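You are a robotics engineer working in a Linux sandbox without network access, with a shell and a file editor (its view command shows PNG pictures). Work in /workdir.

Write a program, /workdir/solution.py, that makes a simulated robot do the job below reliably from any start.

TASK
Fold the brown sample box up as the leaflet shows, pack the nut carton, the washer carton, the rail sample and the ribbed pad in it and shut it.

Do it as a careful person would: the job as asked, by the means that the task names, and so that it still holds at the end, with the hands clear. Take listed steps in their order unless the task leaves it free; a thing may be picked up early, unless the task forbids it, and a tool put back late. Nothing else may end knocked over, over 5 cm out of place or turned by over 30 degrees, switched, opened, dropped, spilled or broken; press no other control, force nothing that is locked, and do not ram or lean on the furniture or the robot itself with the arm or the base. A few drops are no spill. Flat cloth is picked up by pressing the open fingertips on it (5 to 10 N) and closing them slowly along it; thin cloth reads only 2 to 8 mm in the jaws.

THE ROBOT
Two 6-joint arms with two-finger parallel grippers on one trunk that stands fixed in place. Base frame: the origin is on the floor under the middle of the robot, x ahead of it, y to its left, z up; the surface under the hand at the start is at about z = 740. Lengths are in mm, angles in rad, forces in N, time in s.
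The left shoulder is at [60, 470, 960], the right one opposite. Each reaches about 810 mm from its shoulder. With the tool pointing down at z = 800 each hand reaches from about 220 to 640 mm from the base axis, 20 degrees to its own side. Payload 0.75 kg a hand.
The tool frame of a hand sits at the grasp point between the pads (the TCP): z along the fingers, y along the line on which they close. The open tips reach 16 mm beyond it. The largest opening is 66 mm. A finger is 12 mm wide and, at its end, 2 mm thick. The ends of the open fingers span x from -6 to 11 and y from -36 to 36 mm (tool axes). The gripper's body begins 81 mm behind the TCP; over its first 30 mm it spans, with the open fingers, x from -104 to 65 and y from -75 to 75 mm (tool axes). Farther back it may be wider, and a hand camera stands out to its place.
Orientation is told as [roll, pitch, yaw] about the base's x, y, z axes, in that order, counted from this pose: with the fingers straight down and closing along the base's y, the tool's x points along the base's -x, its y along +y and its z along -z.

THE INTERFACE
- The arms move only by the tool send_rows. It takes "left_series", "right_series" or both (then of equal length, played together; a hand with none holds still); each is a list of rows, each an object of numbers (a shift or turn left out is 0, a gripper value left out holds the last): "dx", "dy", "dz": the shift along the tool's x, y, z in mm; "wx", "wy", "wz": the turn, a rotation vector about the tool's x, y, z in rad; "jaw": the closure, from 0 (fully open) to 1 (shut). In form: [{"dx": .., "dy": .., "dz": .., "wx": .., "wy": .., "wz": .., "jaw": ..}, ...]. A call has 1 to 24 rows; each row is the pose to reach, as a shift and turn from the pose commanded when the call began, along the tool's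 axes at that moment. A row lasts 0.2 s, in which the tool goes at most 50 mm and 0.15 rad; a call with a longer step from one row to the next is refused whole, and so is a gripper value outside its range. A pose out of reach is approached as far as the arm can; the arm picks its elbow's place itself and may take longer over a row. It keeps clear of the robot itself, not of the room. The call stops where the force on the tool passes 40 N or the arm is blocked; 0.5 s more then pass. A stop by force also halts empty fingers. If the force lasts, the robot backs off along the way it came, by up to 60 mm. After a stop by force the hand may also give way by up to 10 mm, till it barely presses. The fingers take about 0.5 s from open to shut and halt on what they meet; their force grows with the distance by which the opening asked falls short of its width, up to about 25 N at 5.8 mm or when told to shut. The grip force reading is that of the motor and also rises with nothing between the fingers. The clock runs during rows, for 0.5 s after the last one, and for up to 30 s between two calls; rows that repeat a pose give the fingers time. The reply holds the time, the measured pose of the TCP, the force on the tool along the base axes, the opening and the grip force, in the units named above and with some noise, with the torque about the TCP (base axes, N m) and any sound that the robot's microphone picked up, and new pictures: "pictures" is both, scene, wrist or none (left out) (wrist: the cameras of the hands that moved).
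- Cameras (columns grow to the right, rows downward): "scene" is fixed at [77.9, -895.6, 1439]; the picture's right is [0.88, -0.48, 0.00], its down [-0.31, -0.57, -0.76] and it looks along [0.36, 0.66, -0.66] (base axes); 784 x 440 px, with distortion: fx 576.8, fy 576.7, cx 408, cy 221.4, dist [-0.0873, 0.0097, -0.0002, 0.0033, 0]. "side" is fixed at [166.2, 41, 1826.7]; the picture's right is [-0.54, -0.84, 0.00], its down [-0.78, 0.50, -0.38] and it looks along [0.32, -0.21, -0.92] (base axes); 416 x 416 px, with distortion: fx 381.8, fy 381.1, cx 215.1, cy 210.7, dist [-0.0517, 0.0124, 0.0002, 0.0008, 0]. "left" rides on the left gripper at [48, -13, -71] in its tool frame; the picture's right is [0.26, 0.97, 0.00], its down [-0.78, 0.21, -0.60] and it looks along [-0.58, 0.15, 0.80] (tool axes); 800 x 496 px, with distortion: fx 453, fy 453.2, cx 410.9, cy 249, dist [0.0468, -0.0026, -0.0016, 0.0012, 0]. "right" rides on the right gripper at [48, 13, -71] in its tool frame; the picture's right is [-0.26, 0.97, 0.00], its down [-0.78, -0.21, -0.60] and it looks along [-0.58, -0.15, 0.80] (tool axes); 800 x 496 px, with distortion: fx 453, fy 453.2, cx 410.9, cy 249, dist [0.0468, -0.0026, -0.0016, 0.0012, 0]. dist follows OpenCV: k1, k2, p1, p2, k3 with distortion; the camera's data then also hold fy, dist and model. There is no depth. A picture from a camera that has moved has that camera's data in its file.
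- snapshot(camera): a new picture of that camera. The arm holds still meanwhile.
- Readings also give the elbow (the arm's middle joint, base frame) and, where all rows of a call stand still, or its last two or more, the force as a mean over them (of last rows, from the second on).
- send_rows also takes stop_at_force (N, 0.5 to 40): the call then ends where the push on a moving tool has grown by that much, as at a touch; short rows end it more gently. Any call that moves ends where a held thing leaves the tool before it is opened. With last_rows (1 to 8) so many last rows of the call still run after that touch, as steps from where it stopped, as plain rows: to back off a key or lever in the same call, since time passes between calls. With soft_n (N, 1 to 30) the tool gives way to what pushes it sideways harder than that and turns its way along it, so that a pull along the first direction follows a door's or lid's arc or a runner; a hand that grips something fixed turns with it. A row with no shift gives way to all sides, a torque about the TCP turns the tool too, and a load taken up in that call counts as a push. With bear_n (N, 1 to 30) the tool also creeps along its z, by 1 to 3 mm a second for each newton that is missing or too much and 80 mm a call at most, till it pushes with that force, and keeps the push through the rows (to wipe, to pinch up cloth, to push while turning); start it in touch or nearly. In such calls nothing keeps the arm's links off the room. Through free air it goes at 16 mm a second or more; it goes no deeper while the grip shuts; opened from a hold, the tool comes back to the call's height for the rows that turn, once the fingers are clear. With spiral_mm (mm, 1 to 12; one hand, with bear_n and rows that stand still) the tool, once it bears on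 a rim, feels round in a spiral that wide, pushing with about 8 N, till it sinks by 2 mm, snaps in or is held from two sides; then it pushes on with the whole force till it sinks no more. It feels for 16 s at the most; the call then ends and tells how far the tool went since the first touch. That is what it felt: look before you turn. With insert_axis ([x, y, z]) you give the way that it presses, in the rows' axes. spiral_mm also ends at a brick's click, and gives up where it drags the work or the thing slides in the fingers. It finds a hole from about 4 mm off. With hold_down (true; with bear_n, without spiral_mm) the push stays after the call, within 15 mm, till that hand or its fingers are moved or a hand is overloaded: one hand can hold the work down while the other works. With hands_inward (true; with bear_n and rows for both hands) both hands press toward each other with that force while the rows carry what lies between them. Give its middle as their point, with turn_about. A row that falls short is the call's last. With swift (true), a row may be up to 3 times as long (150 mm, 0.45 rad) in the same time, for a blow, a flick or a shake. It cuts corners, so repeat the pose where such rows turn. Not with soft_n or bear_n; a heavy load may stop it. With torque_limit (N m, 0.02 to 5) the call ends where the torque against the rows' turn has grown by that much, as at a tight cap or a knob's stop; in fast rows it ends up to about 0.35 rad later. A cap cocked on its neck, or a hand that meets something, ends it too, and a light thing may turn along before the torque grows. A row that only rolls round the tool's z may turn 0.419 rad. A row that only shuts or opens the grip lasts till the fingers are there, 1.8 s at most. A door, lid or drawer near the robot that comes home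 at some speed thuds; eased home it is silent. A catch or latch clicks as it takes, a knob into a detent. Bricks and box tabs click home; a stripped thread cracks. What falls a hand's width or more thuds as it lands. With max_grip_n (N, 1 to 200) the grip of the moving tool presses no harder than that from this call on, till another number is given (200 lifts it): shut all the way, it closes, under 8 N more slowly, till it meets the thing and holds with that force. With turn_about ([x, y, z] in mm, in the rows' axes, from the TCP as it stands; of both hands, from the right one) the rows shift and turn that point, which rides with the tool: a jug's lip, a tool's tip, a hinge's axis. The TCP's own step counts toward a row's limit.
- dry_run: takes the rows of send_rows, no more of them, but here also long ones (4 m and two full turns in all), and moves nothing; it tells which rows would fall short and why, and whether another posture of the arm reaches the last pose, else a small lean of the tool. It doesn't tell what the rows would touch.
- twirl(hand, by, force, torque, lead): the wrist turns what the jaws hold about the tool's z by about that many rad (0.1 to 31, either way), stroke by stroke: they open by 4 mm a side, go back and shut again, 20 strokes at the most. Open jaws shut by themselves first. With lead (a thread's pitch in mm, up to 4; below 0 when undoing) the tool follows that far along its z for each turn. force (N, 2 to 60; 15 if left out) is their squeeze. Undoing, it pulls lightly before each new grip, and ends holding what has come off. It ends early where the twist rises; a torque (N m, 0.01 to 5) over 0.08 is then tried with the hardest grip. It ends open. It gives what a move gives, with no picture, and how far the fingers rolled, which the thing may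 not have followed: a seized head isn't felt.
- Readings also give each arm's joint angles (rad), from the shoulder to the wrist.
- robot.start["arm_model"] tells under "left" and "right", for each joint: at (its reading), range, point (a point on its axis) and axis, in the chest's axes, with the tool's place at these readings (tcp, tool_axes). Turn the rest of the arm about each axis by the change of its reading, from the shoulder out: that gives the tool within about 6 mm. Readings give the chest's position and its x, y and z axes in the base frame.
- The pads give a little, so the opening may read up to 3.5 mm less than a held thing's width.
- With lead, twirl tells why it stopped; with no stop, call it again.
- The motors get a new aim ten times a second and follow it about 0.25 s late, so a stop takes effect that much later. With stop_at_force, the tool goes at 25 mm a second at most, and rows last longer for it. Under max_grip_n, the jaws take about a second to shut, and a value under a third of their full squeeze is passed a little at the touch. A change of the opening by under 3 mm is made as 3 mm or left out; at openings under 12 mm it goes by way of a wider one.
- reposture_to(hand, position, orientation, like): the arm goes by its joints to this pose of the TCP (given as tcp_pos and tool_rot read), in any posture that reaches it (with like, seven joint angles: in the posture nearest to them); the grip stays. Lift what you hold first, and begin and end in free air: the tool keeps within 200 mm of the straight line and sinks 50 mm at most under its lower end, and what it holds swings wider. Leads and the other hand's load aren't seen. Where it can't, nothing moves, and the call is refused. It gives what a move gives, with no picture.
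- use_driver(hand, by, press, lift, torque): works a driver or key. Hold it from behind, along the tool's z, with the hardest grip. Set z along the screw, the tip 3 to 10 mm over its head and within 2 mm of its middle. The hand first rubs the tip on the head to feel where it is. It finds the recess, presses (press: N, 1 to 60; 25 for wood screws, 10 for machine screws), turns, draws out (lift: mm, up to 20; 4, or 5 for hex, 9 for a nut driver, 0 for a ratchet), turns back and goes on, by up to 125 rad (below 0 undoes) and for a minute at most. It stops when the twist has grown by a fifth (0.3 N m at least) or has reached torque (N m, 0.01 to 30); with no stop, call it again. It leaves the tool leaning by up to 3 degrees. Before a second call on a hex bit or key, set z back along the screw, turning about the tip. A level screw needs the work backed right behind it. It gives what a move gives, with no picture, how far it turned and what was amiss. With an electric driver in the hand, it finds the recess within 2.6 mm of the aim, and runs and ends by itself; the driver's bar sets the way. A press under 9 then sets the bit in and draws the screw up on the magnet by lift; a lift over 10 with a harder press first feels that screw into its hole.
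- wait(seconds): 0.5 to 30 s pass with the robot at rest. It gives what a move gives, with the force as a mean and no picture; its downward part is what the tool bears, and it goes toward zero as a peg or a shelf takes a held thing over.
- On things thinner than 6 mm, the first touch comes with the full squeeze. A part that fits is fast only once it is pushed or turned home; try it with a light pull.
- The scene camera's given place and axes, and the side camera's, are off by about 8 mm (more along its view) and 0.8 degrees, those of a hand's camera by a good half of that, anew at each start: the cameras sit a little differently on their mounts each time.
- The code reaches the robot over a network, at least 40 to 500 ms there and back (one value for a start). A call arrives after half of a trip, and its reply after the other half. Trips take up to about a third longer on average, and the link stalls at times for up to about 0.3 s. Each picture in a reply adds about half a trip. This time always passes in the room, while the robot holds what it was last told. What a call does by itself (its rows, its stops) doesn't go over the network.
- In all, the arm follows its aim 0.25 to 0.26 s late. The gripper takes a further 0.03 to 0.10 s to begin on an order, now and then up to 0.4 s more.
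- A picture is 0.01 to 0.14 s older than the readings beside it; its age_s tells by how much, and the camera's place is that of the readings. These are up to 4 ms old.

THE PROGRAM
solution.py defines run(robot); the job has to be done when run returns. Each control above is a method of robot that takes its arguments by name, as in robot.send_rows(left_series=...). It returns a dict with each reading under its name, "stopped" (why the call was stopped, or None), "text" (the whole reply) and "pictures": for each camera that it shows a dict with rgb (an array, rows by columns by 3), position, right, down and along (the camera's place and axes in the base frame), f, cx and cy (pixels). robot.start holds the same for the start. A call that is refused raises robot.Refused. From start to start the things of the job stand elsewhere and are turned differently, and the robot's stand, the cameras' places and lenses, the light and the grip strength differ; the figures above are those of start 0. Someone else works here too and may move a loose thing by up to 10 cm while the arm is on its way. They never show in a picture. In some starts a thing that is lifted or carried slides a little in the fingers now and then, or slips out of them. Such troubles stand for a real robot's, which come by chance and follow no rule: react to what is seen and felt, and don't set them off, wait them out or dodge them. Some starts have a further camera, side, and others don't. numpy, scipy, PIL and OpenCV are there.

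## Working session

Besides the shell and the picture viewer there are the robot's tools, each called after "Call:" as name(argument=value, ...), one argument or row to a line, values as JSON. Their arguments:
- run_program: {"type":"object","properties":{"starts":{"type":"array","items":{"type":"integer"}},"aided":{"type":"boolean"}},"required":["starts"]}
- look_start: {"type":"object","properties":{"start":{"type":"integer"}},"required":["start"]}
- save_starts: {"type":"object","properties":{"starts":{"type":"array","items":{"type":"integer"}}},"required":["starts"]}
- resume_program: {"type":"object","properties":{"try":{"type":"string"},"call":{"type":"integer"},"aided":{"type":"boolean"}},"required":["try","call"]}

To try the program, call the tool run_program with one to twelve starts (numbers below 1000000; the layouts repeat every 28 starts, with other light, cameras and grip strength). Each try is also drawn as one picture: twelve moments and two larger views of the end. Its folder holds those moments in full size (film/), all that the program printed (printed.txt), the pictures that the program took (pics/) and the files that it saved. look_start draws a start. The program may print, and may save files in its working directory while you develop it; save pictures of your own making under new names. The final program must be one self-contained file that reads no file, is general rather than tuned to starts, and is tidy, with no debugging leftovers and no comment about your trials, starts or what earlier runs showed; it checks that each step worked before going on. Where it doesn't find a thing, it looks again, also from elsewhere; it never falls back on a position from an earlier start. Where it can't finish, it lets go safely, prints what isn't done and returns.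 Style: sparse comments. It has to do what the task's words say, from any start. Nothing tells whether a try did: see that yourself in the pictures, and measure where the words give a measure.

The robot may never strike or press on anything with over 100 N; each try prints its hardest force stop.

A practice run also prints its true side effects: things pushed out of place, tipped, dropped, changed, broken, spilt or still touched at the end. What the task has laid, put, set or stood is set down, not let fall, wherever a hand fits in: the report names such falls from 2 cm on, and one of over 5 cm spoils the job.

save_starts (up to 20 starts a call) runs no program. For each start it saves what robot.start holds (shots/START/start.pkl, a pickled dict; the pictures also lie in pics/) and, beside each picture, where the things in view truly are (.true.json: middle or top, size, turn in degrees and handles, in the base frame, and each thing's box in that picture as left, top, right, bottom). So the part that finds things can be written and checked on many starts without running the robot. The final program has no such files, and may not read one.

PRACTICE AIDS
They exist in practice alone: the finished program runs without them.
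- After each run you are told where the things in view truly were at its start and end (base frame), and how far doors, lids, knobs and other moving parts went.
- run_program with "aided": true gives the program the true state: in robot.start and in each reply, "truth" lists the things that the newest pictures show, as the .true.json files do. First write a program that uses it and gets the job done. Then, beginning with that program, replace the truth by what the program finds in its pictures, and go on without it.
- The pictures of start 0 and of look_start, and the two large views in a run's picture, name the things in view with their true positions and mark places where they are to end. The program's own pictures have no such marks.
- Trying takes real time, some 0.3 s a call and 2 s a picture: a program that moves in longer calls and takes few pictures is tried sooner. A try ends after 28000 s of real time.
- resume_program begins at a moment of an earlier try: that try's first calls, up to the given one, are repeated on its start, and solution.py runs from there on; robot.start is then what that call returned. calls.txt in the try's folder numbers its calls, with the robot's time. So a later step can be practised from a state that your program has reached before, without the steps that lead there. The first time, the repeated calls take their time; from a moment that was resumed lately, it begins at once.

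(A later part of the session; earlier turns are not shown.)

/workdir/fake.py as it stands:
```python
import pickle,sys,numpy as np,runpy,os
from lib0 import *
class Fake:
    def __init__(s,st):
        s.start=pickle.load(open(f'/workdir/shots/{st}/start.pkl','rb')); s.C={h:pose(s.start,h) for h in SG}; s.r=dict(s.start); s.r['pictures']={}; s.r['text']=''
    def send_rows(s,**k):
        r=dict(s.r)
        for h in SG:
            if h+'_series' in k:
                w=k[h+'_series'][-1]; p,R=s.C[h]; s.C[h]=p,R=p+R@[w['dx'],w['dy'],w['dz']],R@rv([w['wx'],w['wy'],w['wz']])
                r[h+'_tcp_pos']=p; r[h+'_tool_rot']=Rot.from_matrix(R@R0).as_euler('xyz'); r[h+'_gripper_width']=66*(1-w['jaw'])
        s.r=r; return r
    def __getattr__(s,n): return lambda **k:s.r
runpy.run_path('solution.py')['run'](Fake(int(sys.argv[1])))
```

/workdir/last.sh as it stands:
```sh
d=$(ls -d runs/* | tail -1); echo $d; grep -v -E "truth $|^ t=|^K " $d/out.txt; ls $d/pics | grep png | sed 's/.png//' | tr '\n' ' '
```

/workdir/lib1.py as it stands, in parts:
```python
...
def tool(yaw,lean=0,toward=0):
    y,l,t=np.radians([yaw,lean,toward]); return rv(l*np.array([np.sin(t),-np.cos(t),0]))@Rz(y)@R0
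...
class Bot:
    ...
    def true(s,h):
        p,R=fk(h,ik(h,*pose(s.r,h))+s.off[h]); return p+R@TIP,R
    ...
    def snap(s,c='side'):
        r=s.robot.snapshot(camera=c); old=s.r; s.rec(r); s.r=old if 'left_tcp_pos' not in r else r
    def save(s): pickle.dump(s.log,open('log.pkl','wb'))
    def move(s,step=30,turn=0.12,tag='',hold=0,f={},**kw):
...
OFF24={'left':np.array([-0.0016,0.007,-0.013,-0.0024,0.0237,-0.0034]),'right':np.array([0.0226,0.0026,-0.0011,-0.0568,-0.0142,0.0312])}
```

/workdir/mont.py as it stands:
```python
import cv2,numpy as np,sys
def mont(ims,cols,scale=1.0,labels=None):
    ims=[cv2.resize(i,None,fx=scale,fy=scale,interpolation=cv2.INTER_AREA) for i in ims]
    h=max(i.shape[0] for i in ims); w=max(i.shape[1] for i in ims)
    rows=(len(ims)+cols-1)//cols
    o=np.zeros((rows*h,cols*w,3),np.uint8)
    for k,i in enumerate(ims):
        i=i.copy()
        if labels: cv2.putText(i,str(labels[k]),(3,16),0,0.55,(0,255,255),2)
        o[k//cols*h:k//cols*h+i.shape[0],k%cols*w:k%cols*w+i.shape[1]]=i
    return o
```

```bash
cd /workdir; sh last.sh
```

```text
runs/010_start24
      truth box [402.0, -45.0, 741.0] -8.0 tilt 0
over t=5.2 l at [-4.  60.7  8.5] lag [-4.   0.7 -1.5] 0.6deg F [-5.  5.  4.] w 0.0
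press t=7.6 l at [-2.9 59.8  2.5] lag [-2.9 -0.2 -0.5] 0.8deg F [-6.  4. 18.] w 0.0
      truth box [402.0, -46.0, 741.0] -8.0 tilt 0
near10 t=11.0 r at [ -12.8 -181.3    7.3] lag [-2.7 -0.3 -0.6] 0.3deg F [-1.  0.  4.] w 66.0
      truth box [403.0, -46.0, 741.0] -8.0 tilt 0
down t=12.3 r at [ -11.4 -180.5    0.2] lag [-1.3 -0.5  0.1] 0.5deg F [-5. -6.  4.] w 66.0
push t=13.7 r at [ -11.5 -177.4   -0. ] lag [-0.8 -1.5  0. ] 1.2deg F [ -8. -14.   9.] w 66.0
up2 t=15.1 r at [ -11.3 -177.7    0.6] lag [-0.7 -1.7 -1.4] 1.2deg F [-1. -6. -6.] w 66.0
up4 t=16.4 r at [ -10.3 -176.9    2. ] lag [ 0.  -0.9 -2. ] 0.7deg F [ 4. -4. -8.] w 66.0
      truth box [403.0, -45.0, 741.0] -8.0 tilt 0, front wall=1
up7 t=17.9 r at [  -9.  -176.6    5.7] lag [ 1.3 -0.6 -1.1] 0.7deg F [ 7. -3. -9.] w 66.0
      truth box [404.0, -45.0, 741.0] -7.0 tilt 0, wall top=1, front wall=3
up11 t=19.6 r at [  -8.9 -176.1    9.9] lag [ 1.5 -0.1 -0.9] 0.8deg F [ 3. -4. -8.] w 66.0
      truth inner wall=2, wall top=2, front wall=4
back t=20.9 r at [  -9.5 -181.8   12.4] lag [0.6 3.2 1.8] 0.6deg F [ 6.  7. -8.] w 66.0
      truth wall top=1, front wall=0
near30 t=22.8 r at [ -10.  -180.7    9.5] lag [0.1 0.2 1.6] 0.2deg F [0. 1. 4.] w 66.0
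down t=24.1 r at [ -11.1 -179.8    0.8] lag [-0.9  0.2  0.9] 0.4deg F [-5. -5.  5.] w 66.0
push t=25.4 r at [-1.18e+01 -1.76e+02  1.00e-01] lag [-1.3 -0.   0.1] 0.7deg F [ -8. -11.   8.] w 66.0
up2 t=26.8 r at [ -10.7 -175.     1.4] lag [-0.6  0.9 -0.4] 0.4deg F [ 3. -3. -8.] w 66.0
      truth front wall=2
up4 t=28.1 r at [ -10.4 -174.5    4.7] lag [0.1 1.4 0.9] 0.8deg F [ 1. -4. -8.] w 66.0
      truth wall top=2, front wall=4
up7 t=29.6 r at [  -9.9 -173.6    7.8] lag [0.4 2.3 1. ] 0.8deg F [ 3. -2. -7.] w 66.0
      truth inner wall=2, wall top=3, front wall=5
up11 t=31.3 r at [ -10.3 -172.5   12.6] lag [-0.   3.3  1.9] 0.8deg F [ 4. -2. -8.] w 66.0
      truth inner wall=3, wall top=4, front wall=7
back t=32.6 r at [  -9.2 -182.1   13.5] lag [0.9 2.8 2.7] 0.5deg F [ 6.  6. -7.] w 66.0
      truth inner wall=1, wall top=1, front wall=0
near50 t=34.4 r at [ -10.6 -179.9    8.3] lag [-0.4  1.1  0.4] 0.4deg F [-4. -1.  5.] w 66.0
down t=35.8 r at [ -11.8 -178.5    0.6] lag [-1.5  1.5  0.6] 0.5deg F [-3. -3.  5.] w 66.0
push t=37.1 r at [ -12.  -172.7   -0. ] lag [-1.6  3.2  0.1] 0.8deg F [-6. -4.  4.] w 66.0
      truth front wall=2
up2 t=38.5 r at [ -12.5 -168.1    5.3] lag [-2.7  7.7  3.5] 0.7deg F [ 4.  1. -9.] w 66.0
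      truth inner wall=2, wall top=2, front wall=6
up4 t=39.8 r at [ -12.6 -167.4    7.8] lag [-2.9  8.3  4.1] 0.9deg F [ 6.  3. -9.] w 66.0
      truth box [405.0, -45.0, 741.0] -7.0 tilt 0, front wall=7
up7 t=41.2 r at [ -13.6 -167.7    9.4] lag [-3.6  8.   2.6] 0.8deg F [  6.   4. -10.] w 66.0
      truth box [405.0, -45.0, 742.0] -7.0 tilt 0, inner wall=3, wall top=3
up11 t=42.9 r at [ -14.  -167.5   13.7] lag [-4.1  8.2  3. ] 0.9deg F [ 6.  5. -9.] w 66.0
      truth box [405.0, -45.0, 742.0] -7.0 tilt 1, back wall=1, front wall=8, left back ear=1, right back ear=1
back t=44.2 r at [ -10.3 -182.1   13.4] lag [-0.2  2.7  2.6] 0.5deg F [ 6.  4. -8.] w 66.0
      truth box [405.0, -45.0, 741.0] -7.0 tilt 0, inner wall=1, wall top=1, front wall=0
000_left 000_right 000_scene 000_side 008_right 009_right 010_right 012_right 013_right 014_right 018_right 019_right 020_right 022_right 023_right 024_right 028_right 029_right 030_right 032_right 033_right 034_right 
```

```bash
cd /workdir; cat > exp.py <<'E'
def run(robot):
    b=Bot(robot,OFF24,(402,-45,-8.0))
    try:
        b.move(left=[((-60,250,160),tool(-50,0,0),1.)],right=[((60,-220,160),tool(0,0,0),0.)])
        RL=tool(-50,35,-50); F={'right':-1}; N=None
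        b.move(left=[((30,50,60),RL,1.),((30,50,10),)],tag='over')
        b.move(left=[((30,50,3),),(N,N,N,(0,0,-14))],step=3,tag='press')
        RR=tool(0,42,90); U=127
        b.move(right=[((U,-137,40),RR,0.,(0,0,0)),((U,-137,8),)],f=F,step=15,tag=f'near')
        b.move(right=[((U,-136,0),)],f=F,step=3,tag='down')
        b.move(right=[((U,-131,0),N,N,(0,2,-1))],f=F,step=2,tag='push',pictures='wrist')
        b.move(right=[((U,-130,6),N,N,(0,2,0)),((U,-115,4),N,N,(0,0,0))],f=F,step=3,tag='up',pictures='wrist')
        for v in (-95,-75,-60): b.move(right=[((U+3,v,2),)],f=F,step=5,tag='in',pictures='both')
        for u,z in ((128,12),(118,24),(102,30),(80,28),(65,20)):
            b.move(right=[((u,-60,z),)],f=F,step=6,tag='fwd',pictures='both')
            if u<110: b.move(right=[((130,-60,20),)],f=F,step=10,tag='back',pictures='both')
        b.robot.wait(seconds=10); b.snap('right')
    finally: b.save()
E
cat lib1.py exp.py > solution.py; python3 fake.py 24
```

```text
(no output)
```

Call:
run_program(
  starts=[24],
  aided=true,
)

```text
start 24: the program ran to its end; ended at 51 s after 20 calls; force stops 0; side effects: sb box is still touched; picture: runs/011_start24/film.png
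truly, at the start (base frame, mm): brown sample box middle [402.0, -45.0, 741.0], turned -8.0 degrees; nut carton middle [432.0, 356.0, 749.0], turned 172.0 degrees; brown sample box inside top [402.0, -43.0, 743.0], turned -8.0 degrees; washer carton middle [293.0, 285.0, 749.0], turned -59.0 degrees; rail sample middle [441.0, -330.0, 750.0], turned -111.0 degrees; ribbed pad middle [659.0, -319.0, 749.0], turned 154.0 degrees; brown sample box left front ear middle [268.0, -130.0, 741.0], turned to -0.0 degrees (shut 90.0, open 0.0); brown sample box front wall middle [388.0, -145.0, 741.0], turned to -0.0 degrees (shut 90.0, open 0.0); brown sample box wall top middle [384.0, -172.0, 741.0], turned to -0.0 degrees (shut 90.0, open 0.0); brown sample box inner wall middle [381.0, -198.0, 741.0], turned to 0.0 degrees (shut 90.0, open 0.0); brown sample box left side middle [282.0, -28.0, 741.0], turned to 0.0 degrees (shut 90.0, open 0.0); brown sample box left back ear middle [296.0, 71.0, 741.0], turned to 0.0 degrees (shut 90.0, open 0.0); brown sample box right front ear middle [507.0, -162.0, 741.0], turned to -0.0 degrees (shut 90.0, open 0.0); brown sample box left lid wing middle [319.0, 168.0, 741.0], turned to 0.0 degrees (shut 90.0, open 0.0); brown sample box right side middle [521.0, -61.0, 741.0], turned to 0.0 degrees (shut 90.0, open 0.0); brown sample box back wall middle [415.0, 55.0, 741.0], turned to -0.0 degrees (shut 90.0, open 0.0)
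truly, at the end (base frame, mm): brown sample box middle [420.0, -42.0, 741.0], turned 2.0 degrees; nut carton middle [432.0, 356.0, 749.0], turned 172.0 degrees; brown sample box inside top [420.0, -40.0, 743.0], turned 2.0 degrees; washer carton middle [293.0, 285.0, 749.0], turned -59.0 degrees; rail sample middle [441.0, -330.0, 750.0], turned -111.0 degrees; ribbed pad middle [659.0, -319.0, 749.0], turned 154.0 degrees; brown sample box back wall middle [416.0, 59.0, 741.0], turned to 0.1 degrees (shut 90.0, open 0.0); brown sample box right front ear middle [545.0, -139.0, 742.0], turned to -0.1 degrees (shut 90.0, open 0.0); brown sample box right side middle [540.0, -37.0, 742.0], turned to 1.0 degrees (shut 90.0, open 0.0); brown sample box right back ear middle [536.0, 63.0, 742.0], turned to 0.1 degrees (shut 90.0, open 0.0); brown sample box front wall middle [424.0, -142.0, 742.0], turned to 0.2 degrees (shut 90.0, open 0.0); brown sample box wall top middle [425.0, -170.0, 742.0], turned to -0.0 degrees (shut 90.0, open 0.0); brown sample box inner wall middle [426.0, -197.0, 742.0], turned to -0.0 degrees (shut 90.0, open 0.0); brown sample box lid middle [412.0, 154.0, 742.0], turned to -0.1 degrees (shut 90.0, open 0.0); brown sample box left back ear middle [295.0, 53.0, 742.0], turned to 0.1 degrees (shut 90.0, open 0.0); brown sample box left side middle [299.0, -47.0, 742.0], turned to 0.1 degrees (shut 90.0, open 0.0)
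truly, parts that move: brown sample box left front ear turns from 90 (shut) to 0 (open) degrees: -0 at the start, -0 to -0 on the way, -0 at the end; brown sample box front wall turns from 90 (shut) to 0 (open) degrees: -0 at the start, -0 to 0.2 on the way, 0.2 at the end; brown sample box wall top turns from 90 (shut) to 0 (open) degrees: -0 at the start, -0 to -0 on the way, -0 at the end; brown sample box inner wall turns from 90 (shut) to 0 (open) degrees: 0 at the start, 0 to 0 on the way, -0 at the end; brown sample box left side turns from 90 (shut) to 0 (open) degrees: 0 at the start, 0 to 0.1 on the way, 0.1 at the end; brown sample box left back ear turns from 90 (shut) to 0 (open) degrees: 0 at the start, 0 to 0.1 on the way, 0.1 at the end; brown sample box right front ear turns from 90 (shut) to 0 (open) degrees: -0 at the start, -0.1 to 7.6 on the way, -0.1 at the end; brown sample box left lid wing turns from 90 (shut) to 0 (open) degrees: 0 at the start, 0 to 0 on the way, 0 at the end
```

```bash
cd /workdir; sh last.sh
```

```text
runs/011_start24
      truth box [402.0, -45.0, 741.0] -8.0 tilt 0
over t=5.8 l at [28.1 48.2 11.1] lag [-1.9 -1.8  1.1] 0.3deg F [-6.  5.  4.] w 0.0
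press t=8.2 l at [27.9 48.2  2.9] lag [-2.1 -1.8 -0.2] 0.8deg F [-6.  4. 18.] w 0.0
near t=11.7 r at [ 124.6 -135.1    7.3] lag [-2.2  1.8 -0.6] 0.8deg F [-7. -4.  5.] w 66.0
down t=13.1 r at [ 125.8 -134.7   -0.4] lag [-1.   1.3 -0.3] 0.7deg F [-9. -6.  7.] w 66.0
push t=14.4 r at [ 128.  -131.6   -0.3] lag [ 1.6 -0.8 -0.1] 1.2deg F [-9. -9.  7.] w 66.0
up t=17.1 r at [ 134.3 -128.1    1.4] lag [  8.1 -13.   -2.6] 1.5deg F [-10. -11.   5.] w 66.0
      truth box [404.0, -44.0, 741.0] -7.0 tilt 0
in t=19.0 r at [ 148.  -118.4    1.4] lag [ 19.1 -23.3  -0.6] 2.8deg F [ -8. -14.   7.] w 66.0
      truth box [411.0, -43.0, 741.0] -3.0 tilt 0
in t=20.8 r at [ 160.  -108.7    1. ] lag [ 31.5 -33.6  -1.1] 4.0deg F [ -8. -16.   7.] w 66.0
      truth box [416.0, -42.0, 741.0] 0.0 tilt 0
in t=22.6 r at [ 167.5 -101.9    1.3] lag [ 39.  -41.8  -0.8] 4.6deg F [ -6. -18.   8.] w 66.0
      truth box [420.0, -41.0, 741.0] 2.0 tilt 0
fwd t=24.0 r at [ 167.8 -101.     9.5] lag [ 41.1 -40.9  -2.6] 4.7deg F [17. -4. -7.] w 66.0
      truth right front ear=8
fwd t=25.6 r at [116.3 -59.1  20.5] lag [-1.6  1.  -3.6] 0.4deg F [11.  7. -7.] w 66.0
      truth right front ear=-0, right side=1
fwd t=27.4 r at [100.6 -59.7  27.3] lag [-1.2  0.3 -2.7] 0.7deg F [11.  8. -7.] w 66.0
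back t=29.0 r at [128.1 -58.6  18.2] lag [-1.6  1.4 -1.8] 0.6deg F [-10.  -6.   3.] w 66.0
fwd t=31.8 r at [ 78.2 -59.5  26.1] lag [-1.6  0.5 -1.8] 0.5deg F [10.  8. -6.] w 66.0
back t=34.0 r at [128.4 -59.   18.3] lag [-1.3  1.1 -1.7] 0.5deg F [-10.  -6.   3.] w 66.0
fwd t=37.2 r at [ 64.4 -60.1  17.9] lag [-0.4 -0.1 -2.1] 0.4deg F [ 9.  6. -7.] w 66.0
back t=39.6 r at [127.9 -59.6  18.4] lag [-1.7  0.4 -1.5] 0.7deg F [-10.  -6.   4.] w 66.0
      truth box [420.0, -42.0, 741.0] 2.0 tilt 0
000_left 000_right 000_scene 000_side 008_right 009_right 011_right 011_scene 012_right 012_scene 013_right 013_scene 014_right 014_scene 015_right 015_scene 016_right 016_scene 017_right 017_scene 018_right 018_scene 019_right 019_scene 020_right 020_scene 021_right 021_scene 024_right 
```

```bash
cd /workdir; ls; cat lib1.py; cat exp.py; cat last.sh show.py fake.py
```

```text
cal.pkl
exp.py
fake.py
fitcal.py
fitcal2.py
fitcal3.py
fitfing.py
fitout.py
geo0.py
kfit.py
kin.py
lag.py
lag2.py
last.sh
lib0.py
lib1.py
log.pkl
mont.py
out.txt
pics
runs
shots
show.py
solution.py
start0
util.py
v
import numpy as np, pickle, re
from scipy.spatial.transform import Rotation as Rot
R0=np.diag([-1.,1,-1])
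KEYS=('dx','dy','dz','wx','wy','wz','jaw')
SG={'left':-1,'right':1}
TIP=np.array([2.6,0,16.])
FR=np.array([.0015,.014,.006,.002,.003,.003]); BIAS=np.array([0,.006,-.002,0,.003,0])
LOG=open('out.txt','w')
def say(*a): print(*a,file=LOG,flush=True)
def rv(w): return Rot.from_rotvec(w).as_matrix()
def lg(R): return Rot.from_matrix(R).as_rotvec()
def Rz(a): return rv([0,0,a])
def Ry(a): return rv([0,a,0])
def Rx(a): return rv([a,0,0])
def pose(r,h): return np.array(r[h+'_tcp_pos'],float), Rot.from_euler('xyz',r[h+'_tool_rot']).as_matrix()@R0
def tool(yaw,lean=0,toward=0):
    y,l,t=np.radians([yaw,lean,toward]); return rv(l*np.array([np.sin(t),-np.cos(t),0]))@Rz(y)@R0
def fk(h,q):
    s=SG[h]; A=Rz(s*q[0])@Ry(q[1]); sh=np.array([60,-470*s,960.]); e=sh+A@[59.6,0,300]
    B=A@Ry(q[2]); w=e+B@[0,0,300]; R=B@Rz(s*q[3])@Ry(q[4])@Rz(s*q[5])
    return w+200*R[:,2],R
def ik(h,p,R):
    s=SG[h]; w=p-200*R[:,2]-[60,-470*s,960]; r=np.hypot(w[0],w[1]); d=np.linalg.norm(w); L=np.hypot(59.6,300); b=np.arctan2(59.6,300)
    c=(d*d-L*L-9e4)/(600*L)
    if c>1: raise ValueError(f'{h} unreachable {p.round()} {d:.0f}')
    g=np.arccos(c); q1=np.arctan2(r,w[2])-np.arctan2(300*np.sin(g),L+300*c)-b; q2=g+b; y=np.arctan2(w[1],w[0])
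    M=(Rz(y)@Ry(q1+q2)).T@R
    return np.array([s*y,q1,q2,s*np.arctan2(M[1,2],M[0,2]),np.arccos(M[2,2]),s*np.arctan2(M[2,1],-M[2,0])])
KP=np.array([60,330,380,22,70,8.])
def jac(h,q,pt):
    s=SG[h]; sh=np.array([60,-470*s,960.]); A0=Rz(s*q[0]); A=A0@Ry(q[1]); e=sh+A@[59.6,0,300]; B=A@Ry(q[2]); w=e+B@[0,0,300]; Cc=B@Rz(s*q[3]); R=Cc@Ry(q[4])
    o=np.array([sh,sh,e,w,w,w]); a=np.array([[0,0,s],A0[:,1],A0[:,1],s*B[:,2],Cc[:,1],s*R[:,2]])
    return np.cross(a,pt-o)/1e3
def drop(R,f): return 4.3*abs(R[2,0])+(max(-2*f*R[2,1],0) if f else 2*abs(R[2,1]))
class Bot:
    "all targets: box frame, tip point"
    def __init__(s,robot,off,box):
        s.robot=robot; s.r=robot.start; s.off=off; s.C={h:list(pose(s.r,h)) for h in SG}; s.jaw={h:1-s.r[h+'_gripper_width']/66 for h in SG}; s.log=[]
        s.jaw={h:float(np.clip(j,0,1)) for h,j in s.jaw.items()}
        s.setbox(box); s.T={h:list(s.true(h)) for h in SG}; s.fr={h:np.zeros(6) for h in SG}; s.ang={}; s.F={h:np.zeros(3) for h in SG}
    def setbox(s,box): s.bp=np.array([box[0],box[1],740.]); s.bR=Rz(np.radians(box[2]))
    def true(s,h):
        p,R=fk(h,ik(h,*pose(s.r,h))+s.off[h]); return p+R@TIP,R
    def where(s,h,f=0):
        p,R=s.true(h); return s.bR.T@(p+R[:,1]*f*s.r[h+'_gripper_width']/2-s.bp-[0,0,drop(R,f)])
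    def rec(s,r,tag=''):
        s.r=r; d={k:v for k,v in r.items() if k!='pictures'}; d['pictures']={c:{k:v for k,v in p.items() if k!='rgb'} for c,p in r.get('pictures',{}).items()}
        d['tag']=tag; d['C']={h:list(s.C[h]) for h in SG}; s.log.append(d)
        for l in r['text'].split('\n'):
            if not re.match(r'(time_s|left_|right_|chest |taken|\w+ joints allow)',l): say('   !',l[:300])
        if r.get('stopped'): say('   STOP',r['stopped'])
        if r.get('truth'):
            t=r['truth']; t=t['things'] if isinstance(t,dict) else t
            o=[]
            for x in t:
                n=x['name'][17:]
                if 'now' in x and abs(x['now']-s.ang.get(n,0))>0.5: o.append(f"{n}={x['now']:.0f}"); s.ang[n]=x['now']
                if x['name']=='brown sample box':
                    k=f"box {x['centre']} {x['yaw']} tilt {x['tilt']}"
                    if k!=s.ang.get('box'): o.append(k); s.ang['box']=k
                    s.truebox=x
            say('      truth',', '.join(o))
    def snap(s,c='side'):
        r=s.robot.snapshot(camera=c); old=s.r; s.rec(r); s.r=old if 'left_tcp_pos' not in r else r
    def save(s): pickle.dump(s.log,open('log.pkl','wb'))
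    def move(s,step=30,turn=0.12,tag='',hold=0,f={},**kw):
        paths={h:kw.pop(h) for h in SG if h in kw}; seq={}
        for h,ws in paths.items():
            p0,Ra=s.T[h]; j=s.jaw[h]; out=[]; q0=ik(h,p0-Ra@TIP,Ra)
            for w in ws:
                R=s.bR@w[1] if len(w)>1 and w[1] is not None else Ra; j=w[2] if len(w)>2 and w[2] is not None else j
                p=s.bp+s.bR@np.array(w[0],float)-R[:,1]*f.get(h,0)*33*(1-j)+[0,0,drop(R,f.get(h,0))] if w[0] is not None else p0
                F0=s.F[h]; F1=s.F[h]=s.bR@np.array(w[3],float) if len(w)>3 else F0
                a=lg(Ra.T@R); n=max(int(np.ceil(max(np.linalg.norm(p-p0)/step,np.linalg.norm(a)/turn,np.linalg.norm(F1-F0)/3))),1)
                for k in range(1,n+1):
                    Rk=Ra@rv(a*k/n); q=ik(h,p0+(p-p0)*k/n-Rk@TIP,Rk); s.fr[h]=np.clip(s.fr[h]+(q-q0)/.002,-1,1); q0=q
                    out.append((*fk(h,q-s.off[h]+FR*s.fr[h]-BIAS+jac(h,q,p0+(p-p0)*k/n+Rk[:,1]*f.get(h,0)*33*(1-j))@(F0+(F1-F0)*k/n)/KP),j))
                p0,Ra=p,R
            seq[h]=out; s.T[h]=[p0,Ra]
        n=max(map(len,seq.values()))+hold
        for h in seq: seq[h]+=[seq[h][-1]]*(n-len(seq[h]))
        pic=kw.pop('pictures','none')
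        for a in range(0,n,24):
            args={}
            for h in seq:
                p0,Ra=s.C[h]; args[h+'_series']=[dict(zip(KEYS,map(float,[*(Ra.T@(p-p0)),*lg(Ra.T@R),j]))) for p,R,j in seq[h][a:a+24]]
                p,R,s.jaw[h]=seq[h][a:a+24][-1]; s.C[h]=[p,R]
            r=s.robot.send_rows(**args,**kw,pictures=pic if a+24>=n else 'none')
            if r['stopped'] or a+24>=n:
                s.r=r
                for h in seq:
                    p,R=s.true(h); say(f"{tag} t={r['time_s']} {h[0]} at {s.where(h,f.get(h,0)).round(1)} lag {(s.bR.T@(p-s.T[h][0])).round(1)} {np.degrees(np.linalg.norm(lg(R@s.T[h][1].T))):.1f}deg F {(s.bR.T@r[h+'_ft_force']).round()} w {r[h+'_gripper_width']}")
            s.rec(r,tag)
            if r['stopped'] or 'out of reach' in r['text']: raise RuntimeError('stopped')
        return r
OFF24={'left':np.array([-0.0016,0.007,-0.013,-0.0024,0.0237,-0.0034]),'right':np.array([0.0226,0.0026,-0.0011,-0.0568,-0.0142,0.0312])}
def run(robot):
    b=Bot(robot,OFF24,(402,-45,-8.0))
    try:
        b.move(left=[((-60,250,160),tool(-50,0,0),1.)],right=[((60,-220,160),tool(0,0,0),0.)])
        RL=tool(-50,35,-50); F={'right':-1}; N=None
        b.move(left=[((30,50,60),RL,1.),((30,50,10),)],tag='over')
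        b.move(left=[((30,50,3),),(N,N,N,(0,0,-14))],step=3,tag='press')
        RR=tool(0,42,90); U=127
        b.move(right=[((U,-137,40),RR,0.,(0,0,0)),((U,-137,8),)],f=F,step=15,tag=f'near')
        b.move(right=[((U,-136,0),)],f=F,step=3,tag='down')
        b.move(right=[((U,-131,0),N,N,(0,2,-1))],f=F,step=2,tag='push',pictures='wrist')
        b.move(right=[((U,-130,6),N,N,(0,2,0)),((U,-115,4),N,N,(0,0,0))],f=F,step=3,tag='up',pictures='wrist')
        for v in (-95,-75,-60): b.move(right=[((U+3,v,2),)],f=F,step=5,tag='in',pictures='both')
        for u,z in ((128,12),(118,24),(102,30),(80,28),(65,20)):
            b.move(right=[((u,-60,z),)],f=F,step=6,tag='fwd',pictures='both')
            if u<110: b.move(right=[((130,-60,20),)],f=F,step=10,tag='back',pictures='both')
        b.robot.wait(seconds=10); b.snap('right')
    finally: b.save()
d=$(ls -d runs/* | tail -1); echo $d; grep -v -E "truth $|^ t=|^K " $d/out.txt; ls $d/pics | grep png | sed 's/.png//' | tr '\n' ' '
import sys,glob
from mont import *
d=sorted(glob.glob('runs/*'))[-1] if sys.argv[1]=='-' else glob.glob(f'runs/{sys.argv[1]}*')[0]
cols=int(sys.argv[2]); sc=float(sys.argv[3]); ims=[]
for x in sys.argv[4:]:
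    im=cv2.imread(glob.glob(f'{d}/pics/{x}*.png')[0])
    if 'sc' not in x and 'si' not in x: im=im[::-1,::-1]
    ims.append((255*(im/255)**.8).astype(np.uint8))
cv2.imwrite('v/m.png',mont(ims,cols,sc,sys.argv[4:]))
import pickle,sys,numpy as np,runpy,os
from lib0 import *
class Fake:
    def __init__(s,st):
        s.start=pickle.load(open(f'/workdir/shots/{st}/start.pkl','rb')); s.C={h:pose(s.start,h) for h in SG}; s.r=dict(s.start); s.r['pictures']={}; s.r['text']=''
    def send_rows(s,**k):
        r=dict(s.r)
        for h in SG:
            if h+'_series' in k:
                w=k[h+'_series'][-1]; p,R=s.C[h]; s.C[h]=p,R=p+R@[w['dx'],w['dy'],w['dz']],R@rv([w['wx'],w['wy'],w['wz']])
                r[h+'_tcp_pos']=p; r[h+'_tool_rot']=Rot.from_matrix(R@R0).as_euler('xyz'); r[h+'_gripper_width']=66*(1-w['jaw'])
        s.r=r; return r
    def __getattr__(s,n): return lambda **k:s.r
runpy.run_path('solution.py')['run'](Fake(int(sys.argv[1])))
```

View /workdir/start0/pics/000_scene.png

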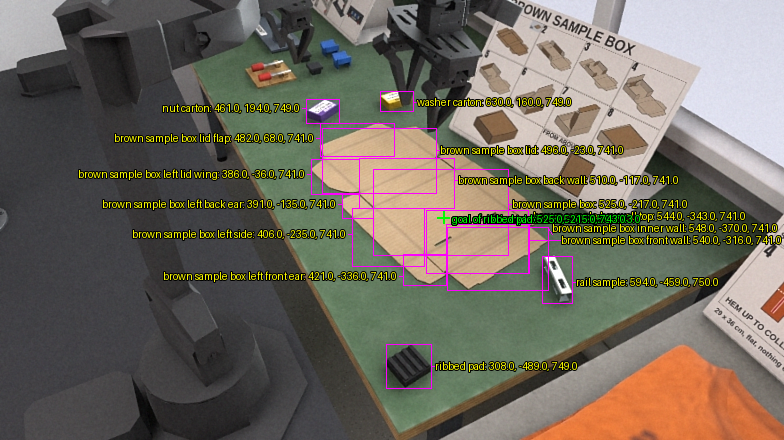

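```bash
cd /workdir; python3 -c "
import json
d=json.load(open('shots/24/pics/000_scene.true.json'))
t=d['things'] if isinstance(d,dict) else d
for x in t: print({k:v for k,v in x.items() if k not in ('box','picture_box')})
" | cut -c1-420; sh last.sh
```

```text
{'name': 'brown sample box', 'centre': [402.0, -45.0, 741.0], 'size': [193.0, 153.0, 3.0], 'yaw': -8.0, 'tilt': 0, 'foot_top_z': [740.0, 743.0]}
{'name': 'nut carton', 'centre': [432.0, 356.0, 749.0], 'size': [62.0, 42.0, 19.0], 'yaw': 172.0, 'tilt': 0, 'foot_top_z': [740.0, 759.0]}
{'name': 'brown sample box inside', 'top': [402.0, -43.0, 743.0], 'size': [166.0, 116.0], 'yaw': -8.0}
{'name': 'washer carton', 'centre': [293.0, 285.0, 749.0], 'size': [62.0, 42.0, 19.0], 'yaw': -59.0, 'tilt': 0, 'foot_top_z': [740.0, 759.0]}
{'name': 'rail sample', 'centre': [441.0, -330.0, 750.0], 'size': [80.0, 20.0, 20.0], 'yaw': -111.0, 'tilt': 0, 'foot_top_z': [740.0, 760.0]}
{'name': 'ribbed pad', 'centre': [659.0, -319.0, 749.0], 'size': [45.0, 45.0, 18.0], 'yaw': 154.0, 'tilt': 0, 'foot_top_z': [740.0, 758.0]}
{'name': 'brown sample box left front ear', 'centre': [268.0, -130.0, 741.0], 'handles': [[275.0, -154.0, 741.0]], 'moves': 'turns', 'axis': [-0.99, 0.13, 0.0], 'pivot': [272.0, -101.0, 741.0], 'now': -0.0, 'shut_open': [90.0, 0.0]}
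{'name': 'brown sample box front wall', 'centre': [388.0, -145.0, 741.0], 'moves': 'turns', 'axis': [-0.99, 0.13, 0.0], 'pivot': [391.0, -121.0, 741.0], 'now': -0.0, 'shut_open': [90.0, 0.0]}
{'name': 'brown sample box wall top', 'centre': [384.0, -172.0, 741.0], 'moves': 'turns', 'axis': [-0.99, 0.13, 0.0], 'pivot': [385.0, -168.0, 741.0], 'now': -0.0, 'shut_open': [90.0, 0.0]}
{'name': 'brown sample box inner wall', 'centre': [381.0, -198.0, 741.0], 'handles': [[379.0, -214.0, 741.0]], 'moves': 'turns', 'axis': [-0.99, 0.13, 0.0], 'pivot': [384.0, -175.0, 741.0], 'now': 0.0, 'shut_open': [90.0, 0.0]}
{'name': 'brown sample box left side', 'centre': [282.0, -28.0, 741.0], 'moves': 'turns', 'axis': [0.13, 0.99, 0.0], 'pivot': [306.0, -32.0, 741.0], 'now': 0.0, 'shut_open': [90.0, 0.0]}
{'name': 'brown sample box left back ear', 'centre': [296.0, 71.0, 741.0], 'handles': [[308.0, 90.0, 741.0]], 'moves': 'turns', 'axis': [0.99, -0.13, 0.0], 'pivot': [291.0, 44.0, 741.0], 'now': 0.0, 'shut_open': [90.0, 0.0]}
{'name': 'brown sample box right front ear', 'centre': [507.0, -162.0, 741.0], 'handles': [[500.0, -184.0, 741.0]], 'moves': 'turns', 'axis': [-0.99, 0.13, 0.0], 'pivot': [512.0, -134.0, 741.0], 'now': -0.0, 'shut_open': [90.0, 0.0]}
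{'name': 'brown sample box left lid wing', 'centre': [319.0, 168.0, 741.0], 'handles': [[307.0, 180.0, 741.0]], 'moves': 'turns', 'axis': [0.13, 0.99, 0.0], 'pivot': [337.0, 162.0, 741.0], 'now': 0.0, 'shut_open': [90.0, 0.0]}
{'name': 'brown sample box right side', 'centre': [521.0, -61.0, 741.0], 'moves': 'turns', 'axis': [-0.13, -0.99, 0.0], 'pivot': [497.0, -58.0, 741.0], 'now': 0.0, 'shut_open': [90.0, 0.0]}
{'name': 'brown sample box back wall', 'centre': [415.0, 55.0, 741.0], 'moves': 'turns', 'axis': [0.99, -0.13, 0.0], 'pivot': [412.0, 31.0, 741.0], 'now': -0.0, 'shut_open': [90.0, 0.0]}
runs/011_start24
      truth box [402.0, -45.0, 741.0] -8.0 tilt 0
over t=5.8 l at [28.1 48.2 11.1] lag [-1.9 -1.8  1.1] 0.3deg F [-6.  5.  4.] w 0.0
press t=8.2 l at [27.9 48.2  2.9] lag [-2.1 -1.8 -0.2] 0.8deg F [-6.  4. 18.] w 0.0
near t=11.7 r at [ 124.6 -135.1    7.3] lag [-2.2  1.8 -0.6] 0.8deg F [-7. -4.  5.] w 66.0
down t=13.1 r at [ 125.8 -134.7   -0.4] lag [-1.   1.3 -0.3] 0.7deg F [-9. -6.  7.] w 66.0
push t=14.4 r at [ 128.  -131.6   -0.3] lag [ 1.6 -0.8 -0.1] 1.2deg F [-9. -9.  7.] w 66.0
up t=17.1 r at [ 134.3 -128.1    1.4] lag [  8.1 -13.   -2.6] 1.5deg F [-10. -11.   5.] w 66.0
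      truth box [404.0, -44.0, 741.0] -7.0 tilt 0
in t=19.0 r at [ 148.  -118.4    1.4] lag [ 19.1 -23.3  -0.6] 2.8deg F [ -8. -14.   7.] w 66.0
      truth box [411.0, -43.0, 741.0] -3.0 tilt 0
in t=20.8 r at [ 160.  -108.7    1. ] lag [ 31.5 -33.6  -1.1] 4.0deg F [ -8. -16.   7.] w 66.0
      truth box [416.0, -42.0, 741.0] 0.0 tilt 0
in t=22.6 r at [ 167.5 -101.9    1.3] lag [ 39.  -41.8  -0.8] 4.6deg F [ -6. -18.   8.] w 66.0
      truth box [420.0, -41.0, 741.0] 2.0 tilt 0
fwd t=24.0 r at [ 167.8 -101.     9.5] lag [ 41.1 -40.9  -2.6] 4.7deg F [17. -4. -7.] w 66.0
      truth right front ear=8
fwd t=25.6 r at [116.3 -59.1  20.5] lag [-1.6  1.  -3.6] 0.4deg F [11.  7. -7.] w 66.0
      truth right front ear=-0, right side=1
fwd t=27.4 r at [100.6 -59.7  27.3] lag [-1.2  0.3 -2.7] 0.7deg F [11.  8. -7.] w 66.0
back t=29.0 r at [128.1 -58.6  18.2] lag [-1.6  1.4 -1.8] 0.6deg F [-10.  -6.   3.] w 66.0
fwd t=31.8 r at [ 78.2 -59.5  26.1] lag [-1.6  0.5 -1.8] 0.5deg F [10.  8. -6.] w 66.0
back t=34.0 r at [128.4 -59.   18.3] lag [-1.3  1.1 -1.7] 0.5deg F [-10.  -6.   3.] w 66.0
fwd t=37.2 r at [ 64.4 -60.1  17.9] lag [-0.4 -0.1 -2.1] 0.4deg F [ 9.  6. -7.] w 66.0
back t=39.6 r at [127.9 -59.6  18.4] lag [-1.7  0.4 -1.5] 0.7deg F [-10.  -6.   4.] w 66.0
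      truth box [420.0, -42.0, 741.0] 2.0 tilt 0
000_left 000_right 000_scene 000_side 008_right 009_right 011_right 011_scene 012_right 012_scene 013_right 013_scene 014_right 014_scene 015_right 015_scene 016_right 016_scene 017_right 017_scene 018_right 018_scene 019_right 019_scene 020_right 020_scene 021_right 021_scene 024_right 
```

```bash
cd /workdir; python3 show.py - 2 0.8 008_right 009_right 011_right 013_right 011_scene 014_scene
```

```text
(no output)
```

View /workdir/v/m.png

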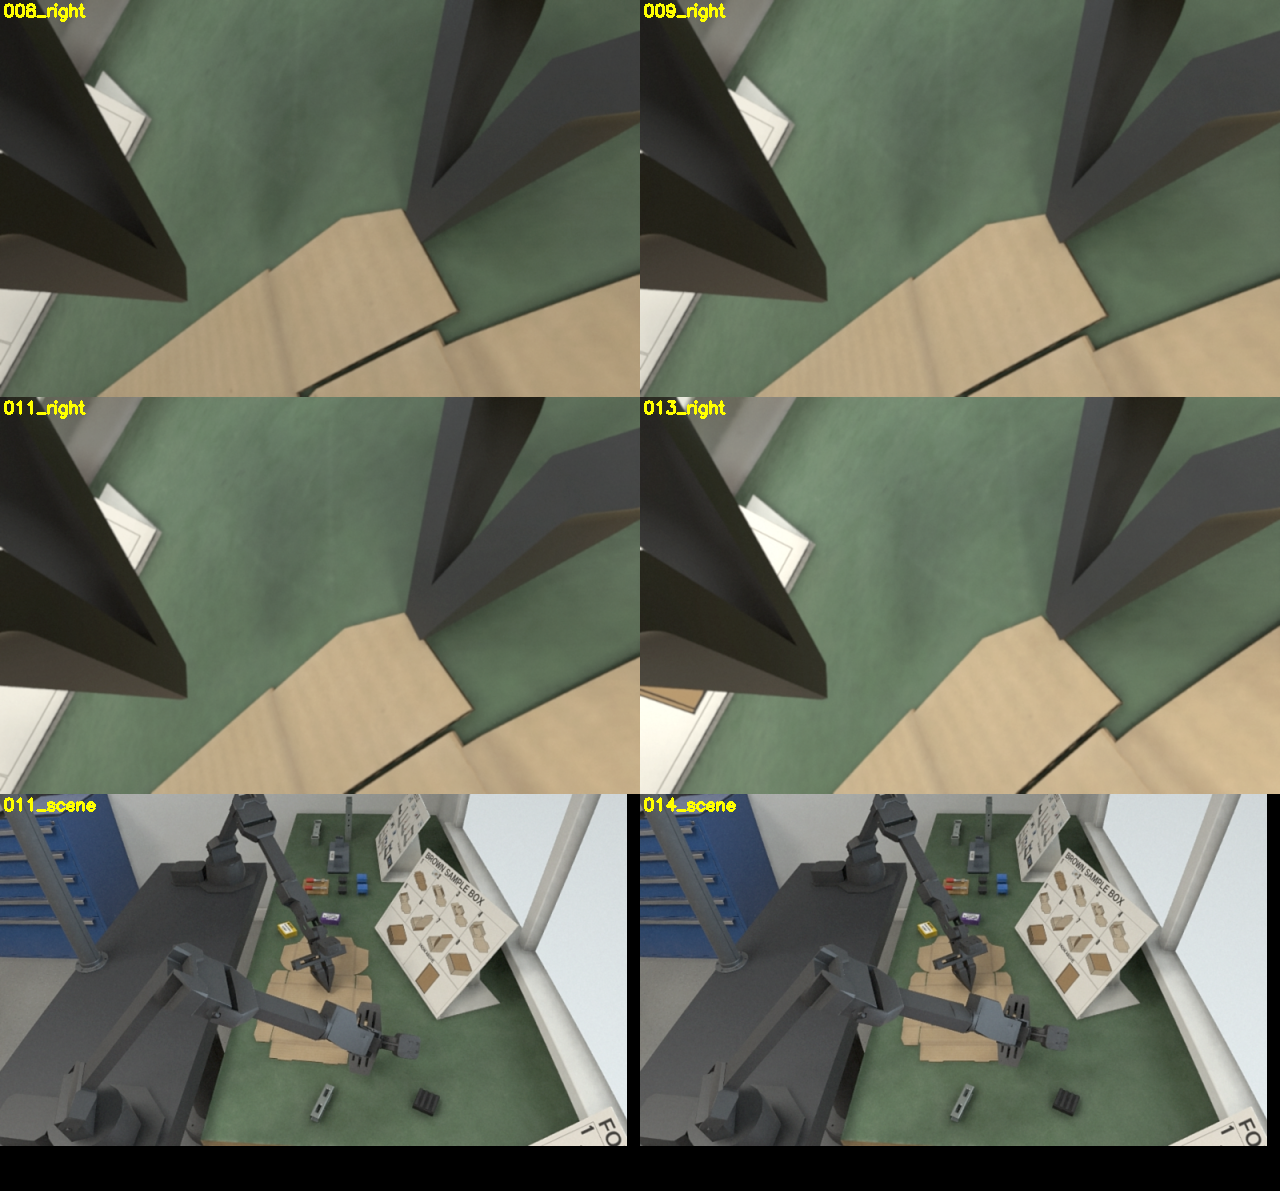

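```bash
cd /workdir; cat > exp.py <<'E'
def run(robot):
    b=Bot(robot,OFF24,(402,-45,-8.0))
    try:
        N=None
        b.move(left=[((-60,250,160),tool(0,0,0),0.)],right=[((60,-220,160),tool(-90,0,0),0.)])
        RL=tool(0,35,-90)
        RL=tool(-90,35,-90)
        b.move(left=[((0,40,60),RL,0.),((0,40,10),)],tag='over')
        b.move(left=[((0,40,3),),(N,N,N,(0,0,-18))],step=3,tag='press',pictures='both')
        RR=tool(-90,12,180); V=-55; F={'right':1}
        b.move(right=[((150,V,40),RR,0.,(0,0,0)),((150,V,8),)],f=F,step=15,tag=f'near')
        b.move(right=[((149,V,0),)],f=F,step=3,tag='down')
        b.move(right=[((145,V,0),N,N,(-6,0,-1))],f=F,step=2,tag='push',pictures='wrist')
        def arc(a,r=48.6,fr=6,ft=2):
            a=np.radians(a); c,s=np.cos(a),np.sin(a)
            return ((96.3+r*c+1.4*s,V,1.4+r*s-1.4*c-1),N,N,(-fr*c-ft*s,0,-fr*s+ft*c))
        b.move(right=[arc(4),arc(8)],f=F,step=3,tag='a8',pictures='wrist')
        b.move(right=[arc(15),arc(22)],f=F,step=3,tag='a22',pictures='wrist')
        b.move(right=[arc(30,fr=5),arc(45,fr=4)],f=F,step=5,tag='a45',pictures='both')
        b.move(right=[arc(60,44,2),arc(75,40,0),arc(90,38,0)],f=F,step=5,tag='a90',pictures='both')
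        b.move(right=[((150,V,30),N,N,(0,0,0))],f=F,step=8,tag='back',pictures='both')
        b.robot.wait(seconds=5); b.snap('right')
        for u in (85,70,55):
            b.move(right=[((u,V,28),)],f=F,step=8,tag='fwd',pictures='both')
            b.move(right=[((150,V,28),)],f=F,step=8,tag='back',pictures='both')
        b.robot.wait(seconds=20); b.snap('right')
    finally: b.save()
E
cat lib1.py exp.py > solution.py; python3 fake.py 24; tail -3 out.txt
```

```text
back t=0.0 r at [150.5 -56.4  24.4] lag [ 0.5 -1.3 -3.6] 0.3deg F [-0.  0. -0.] w 66.0
   ! 
   ! 
```

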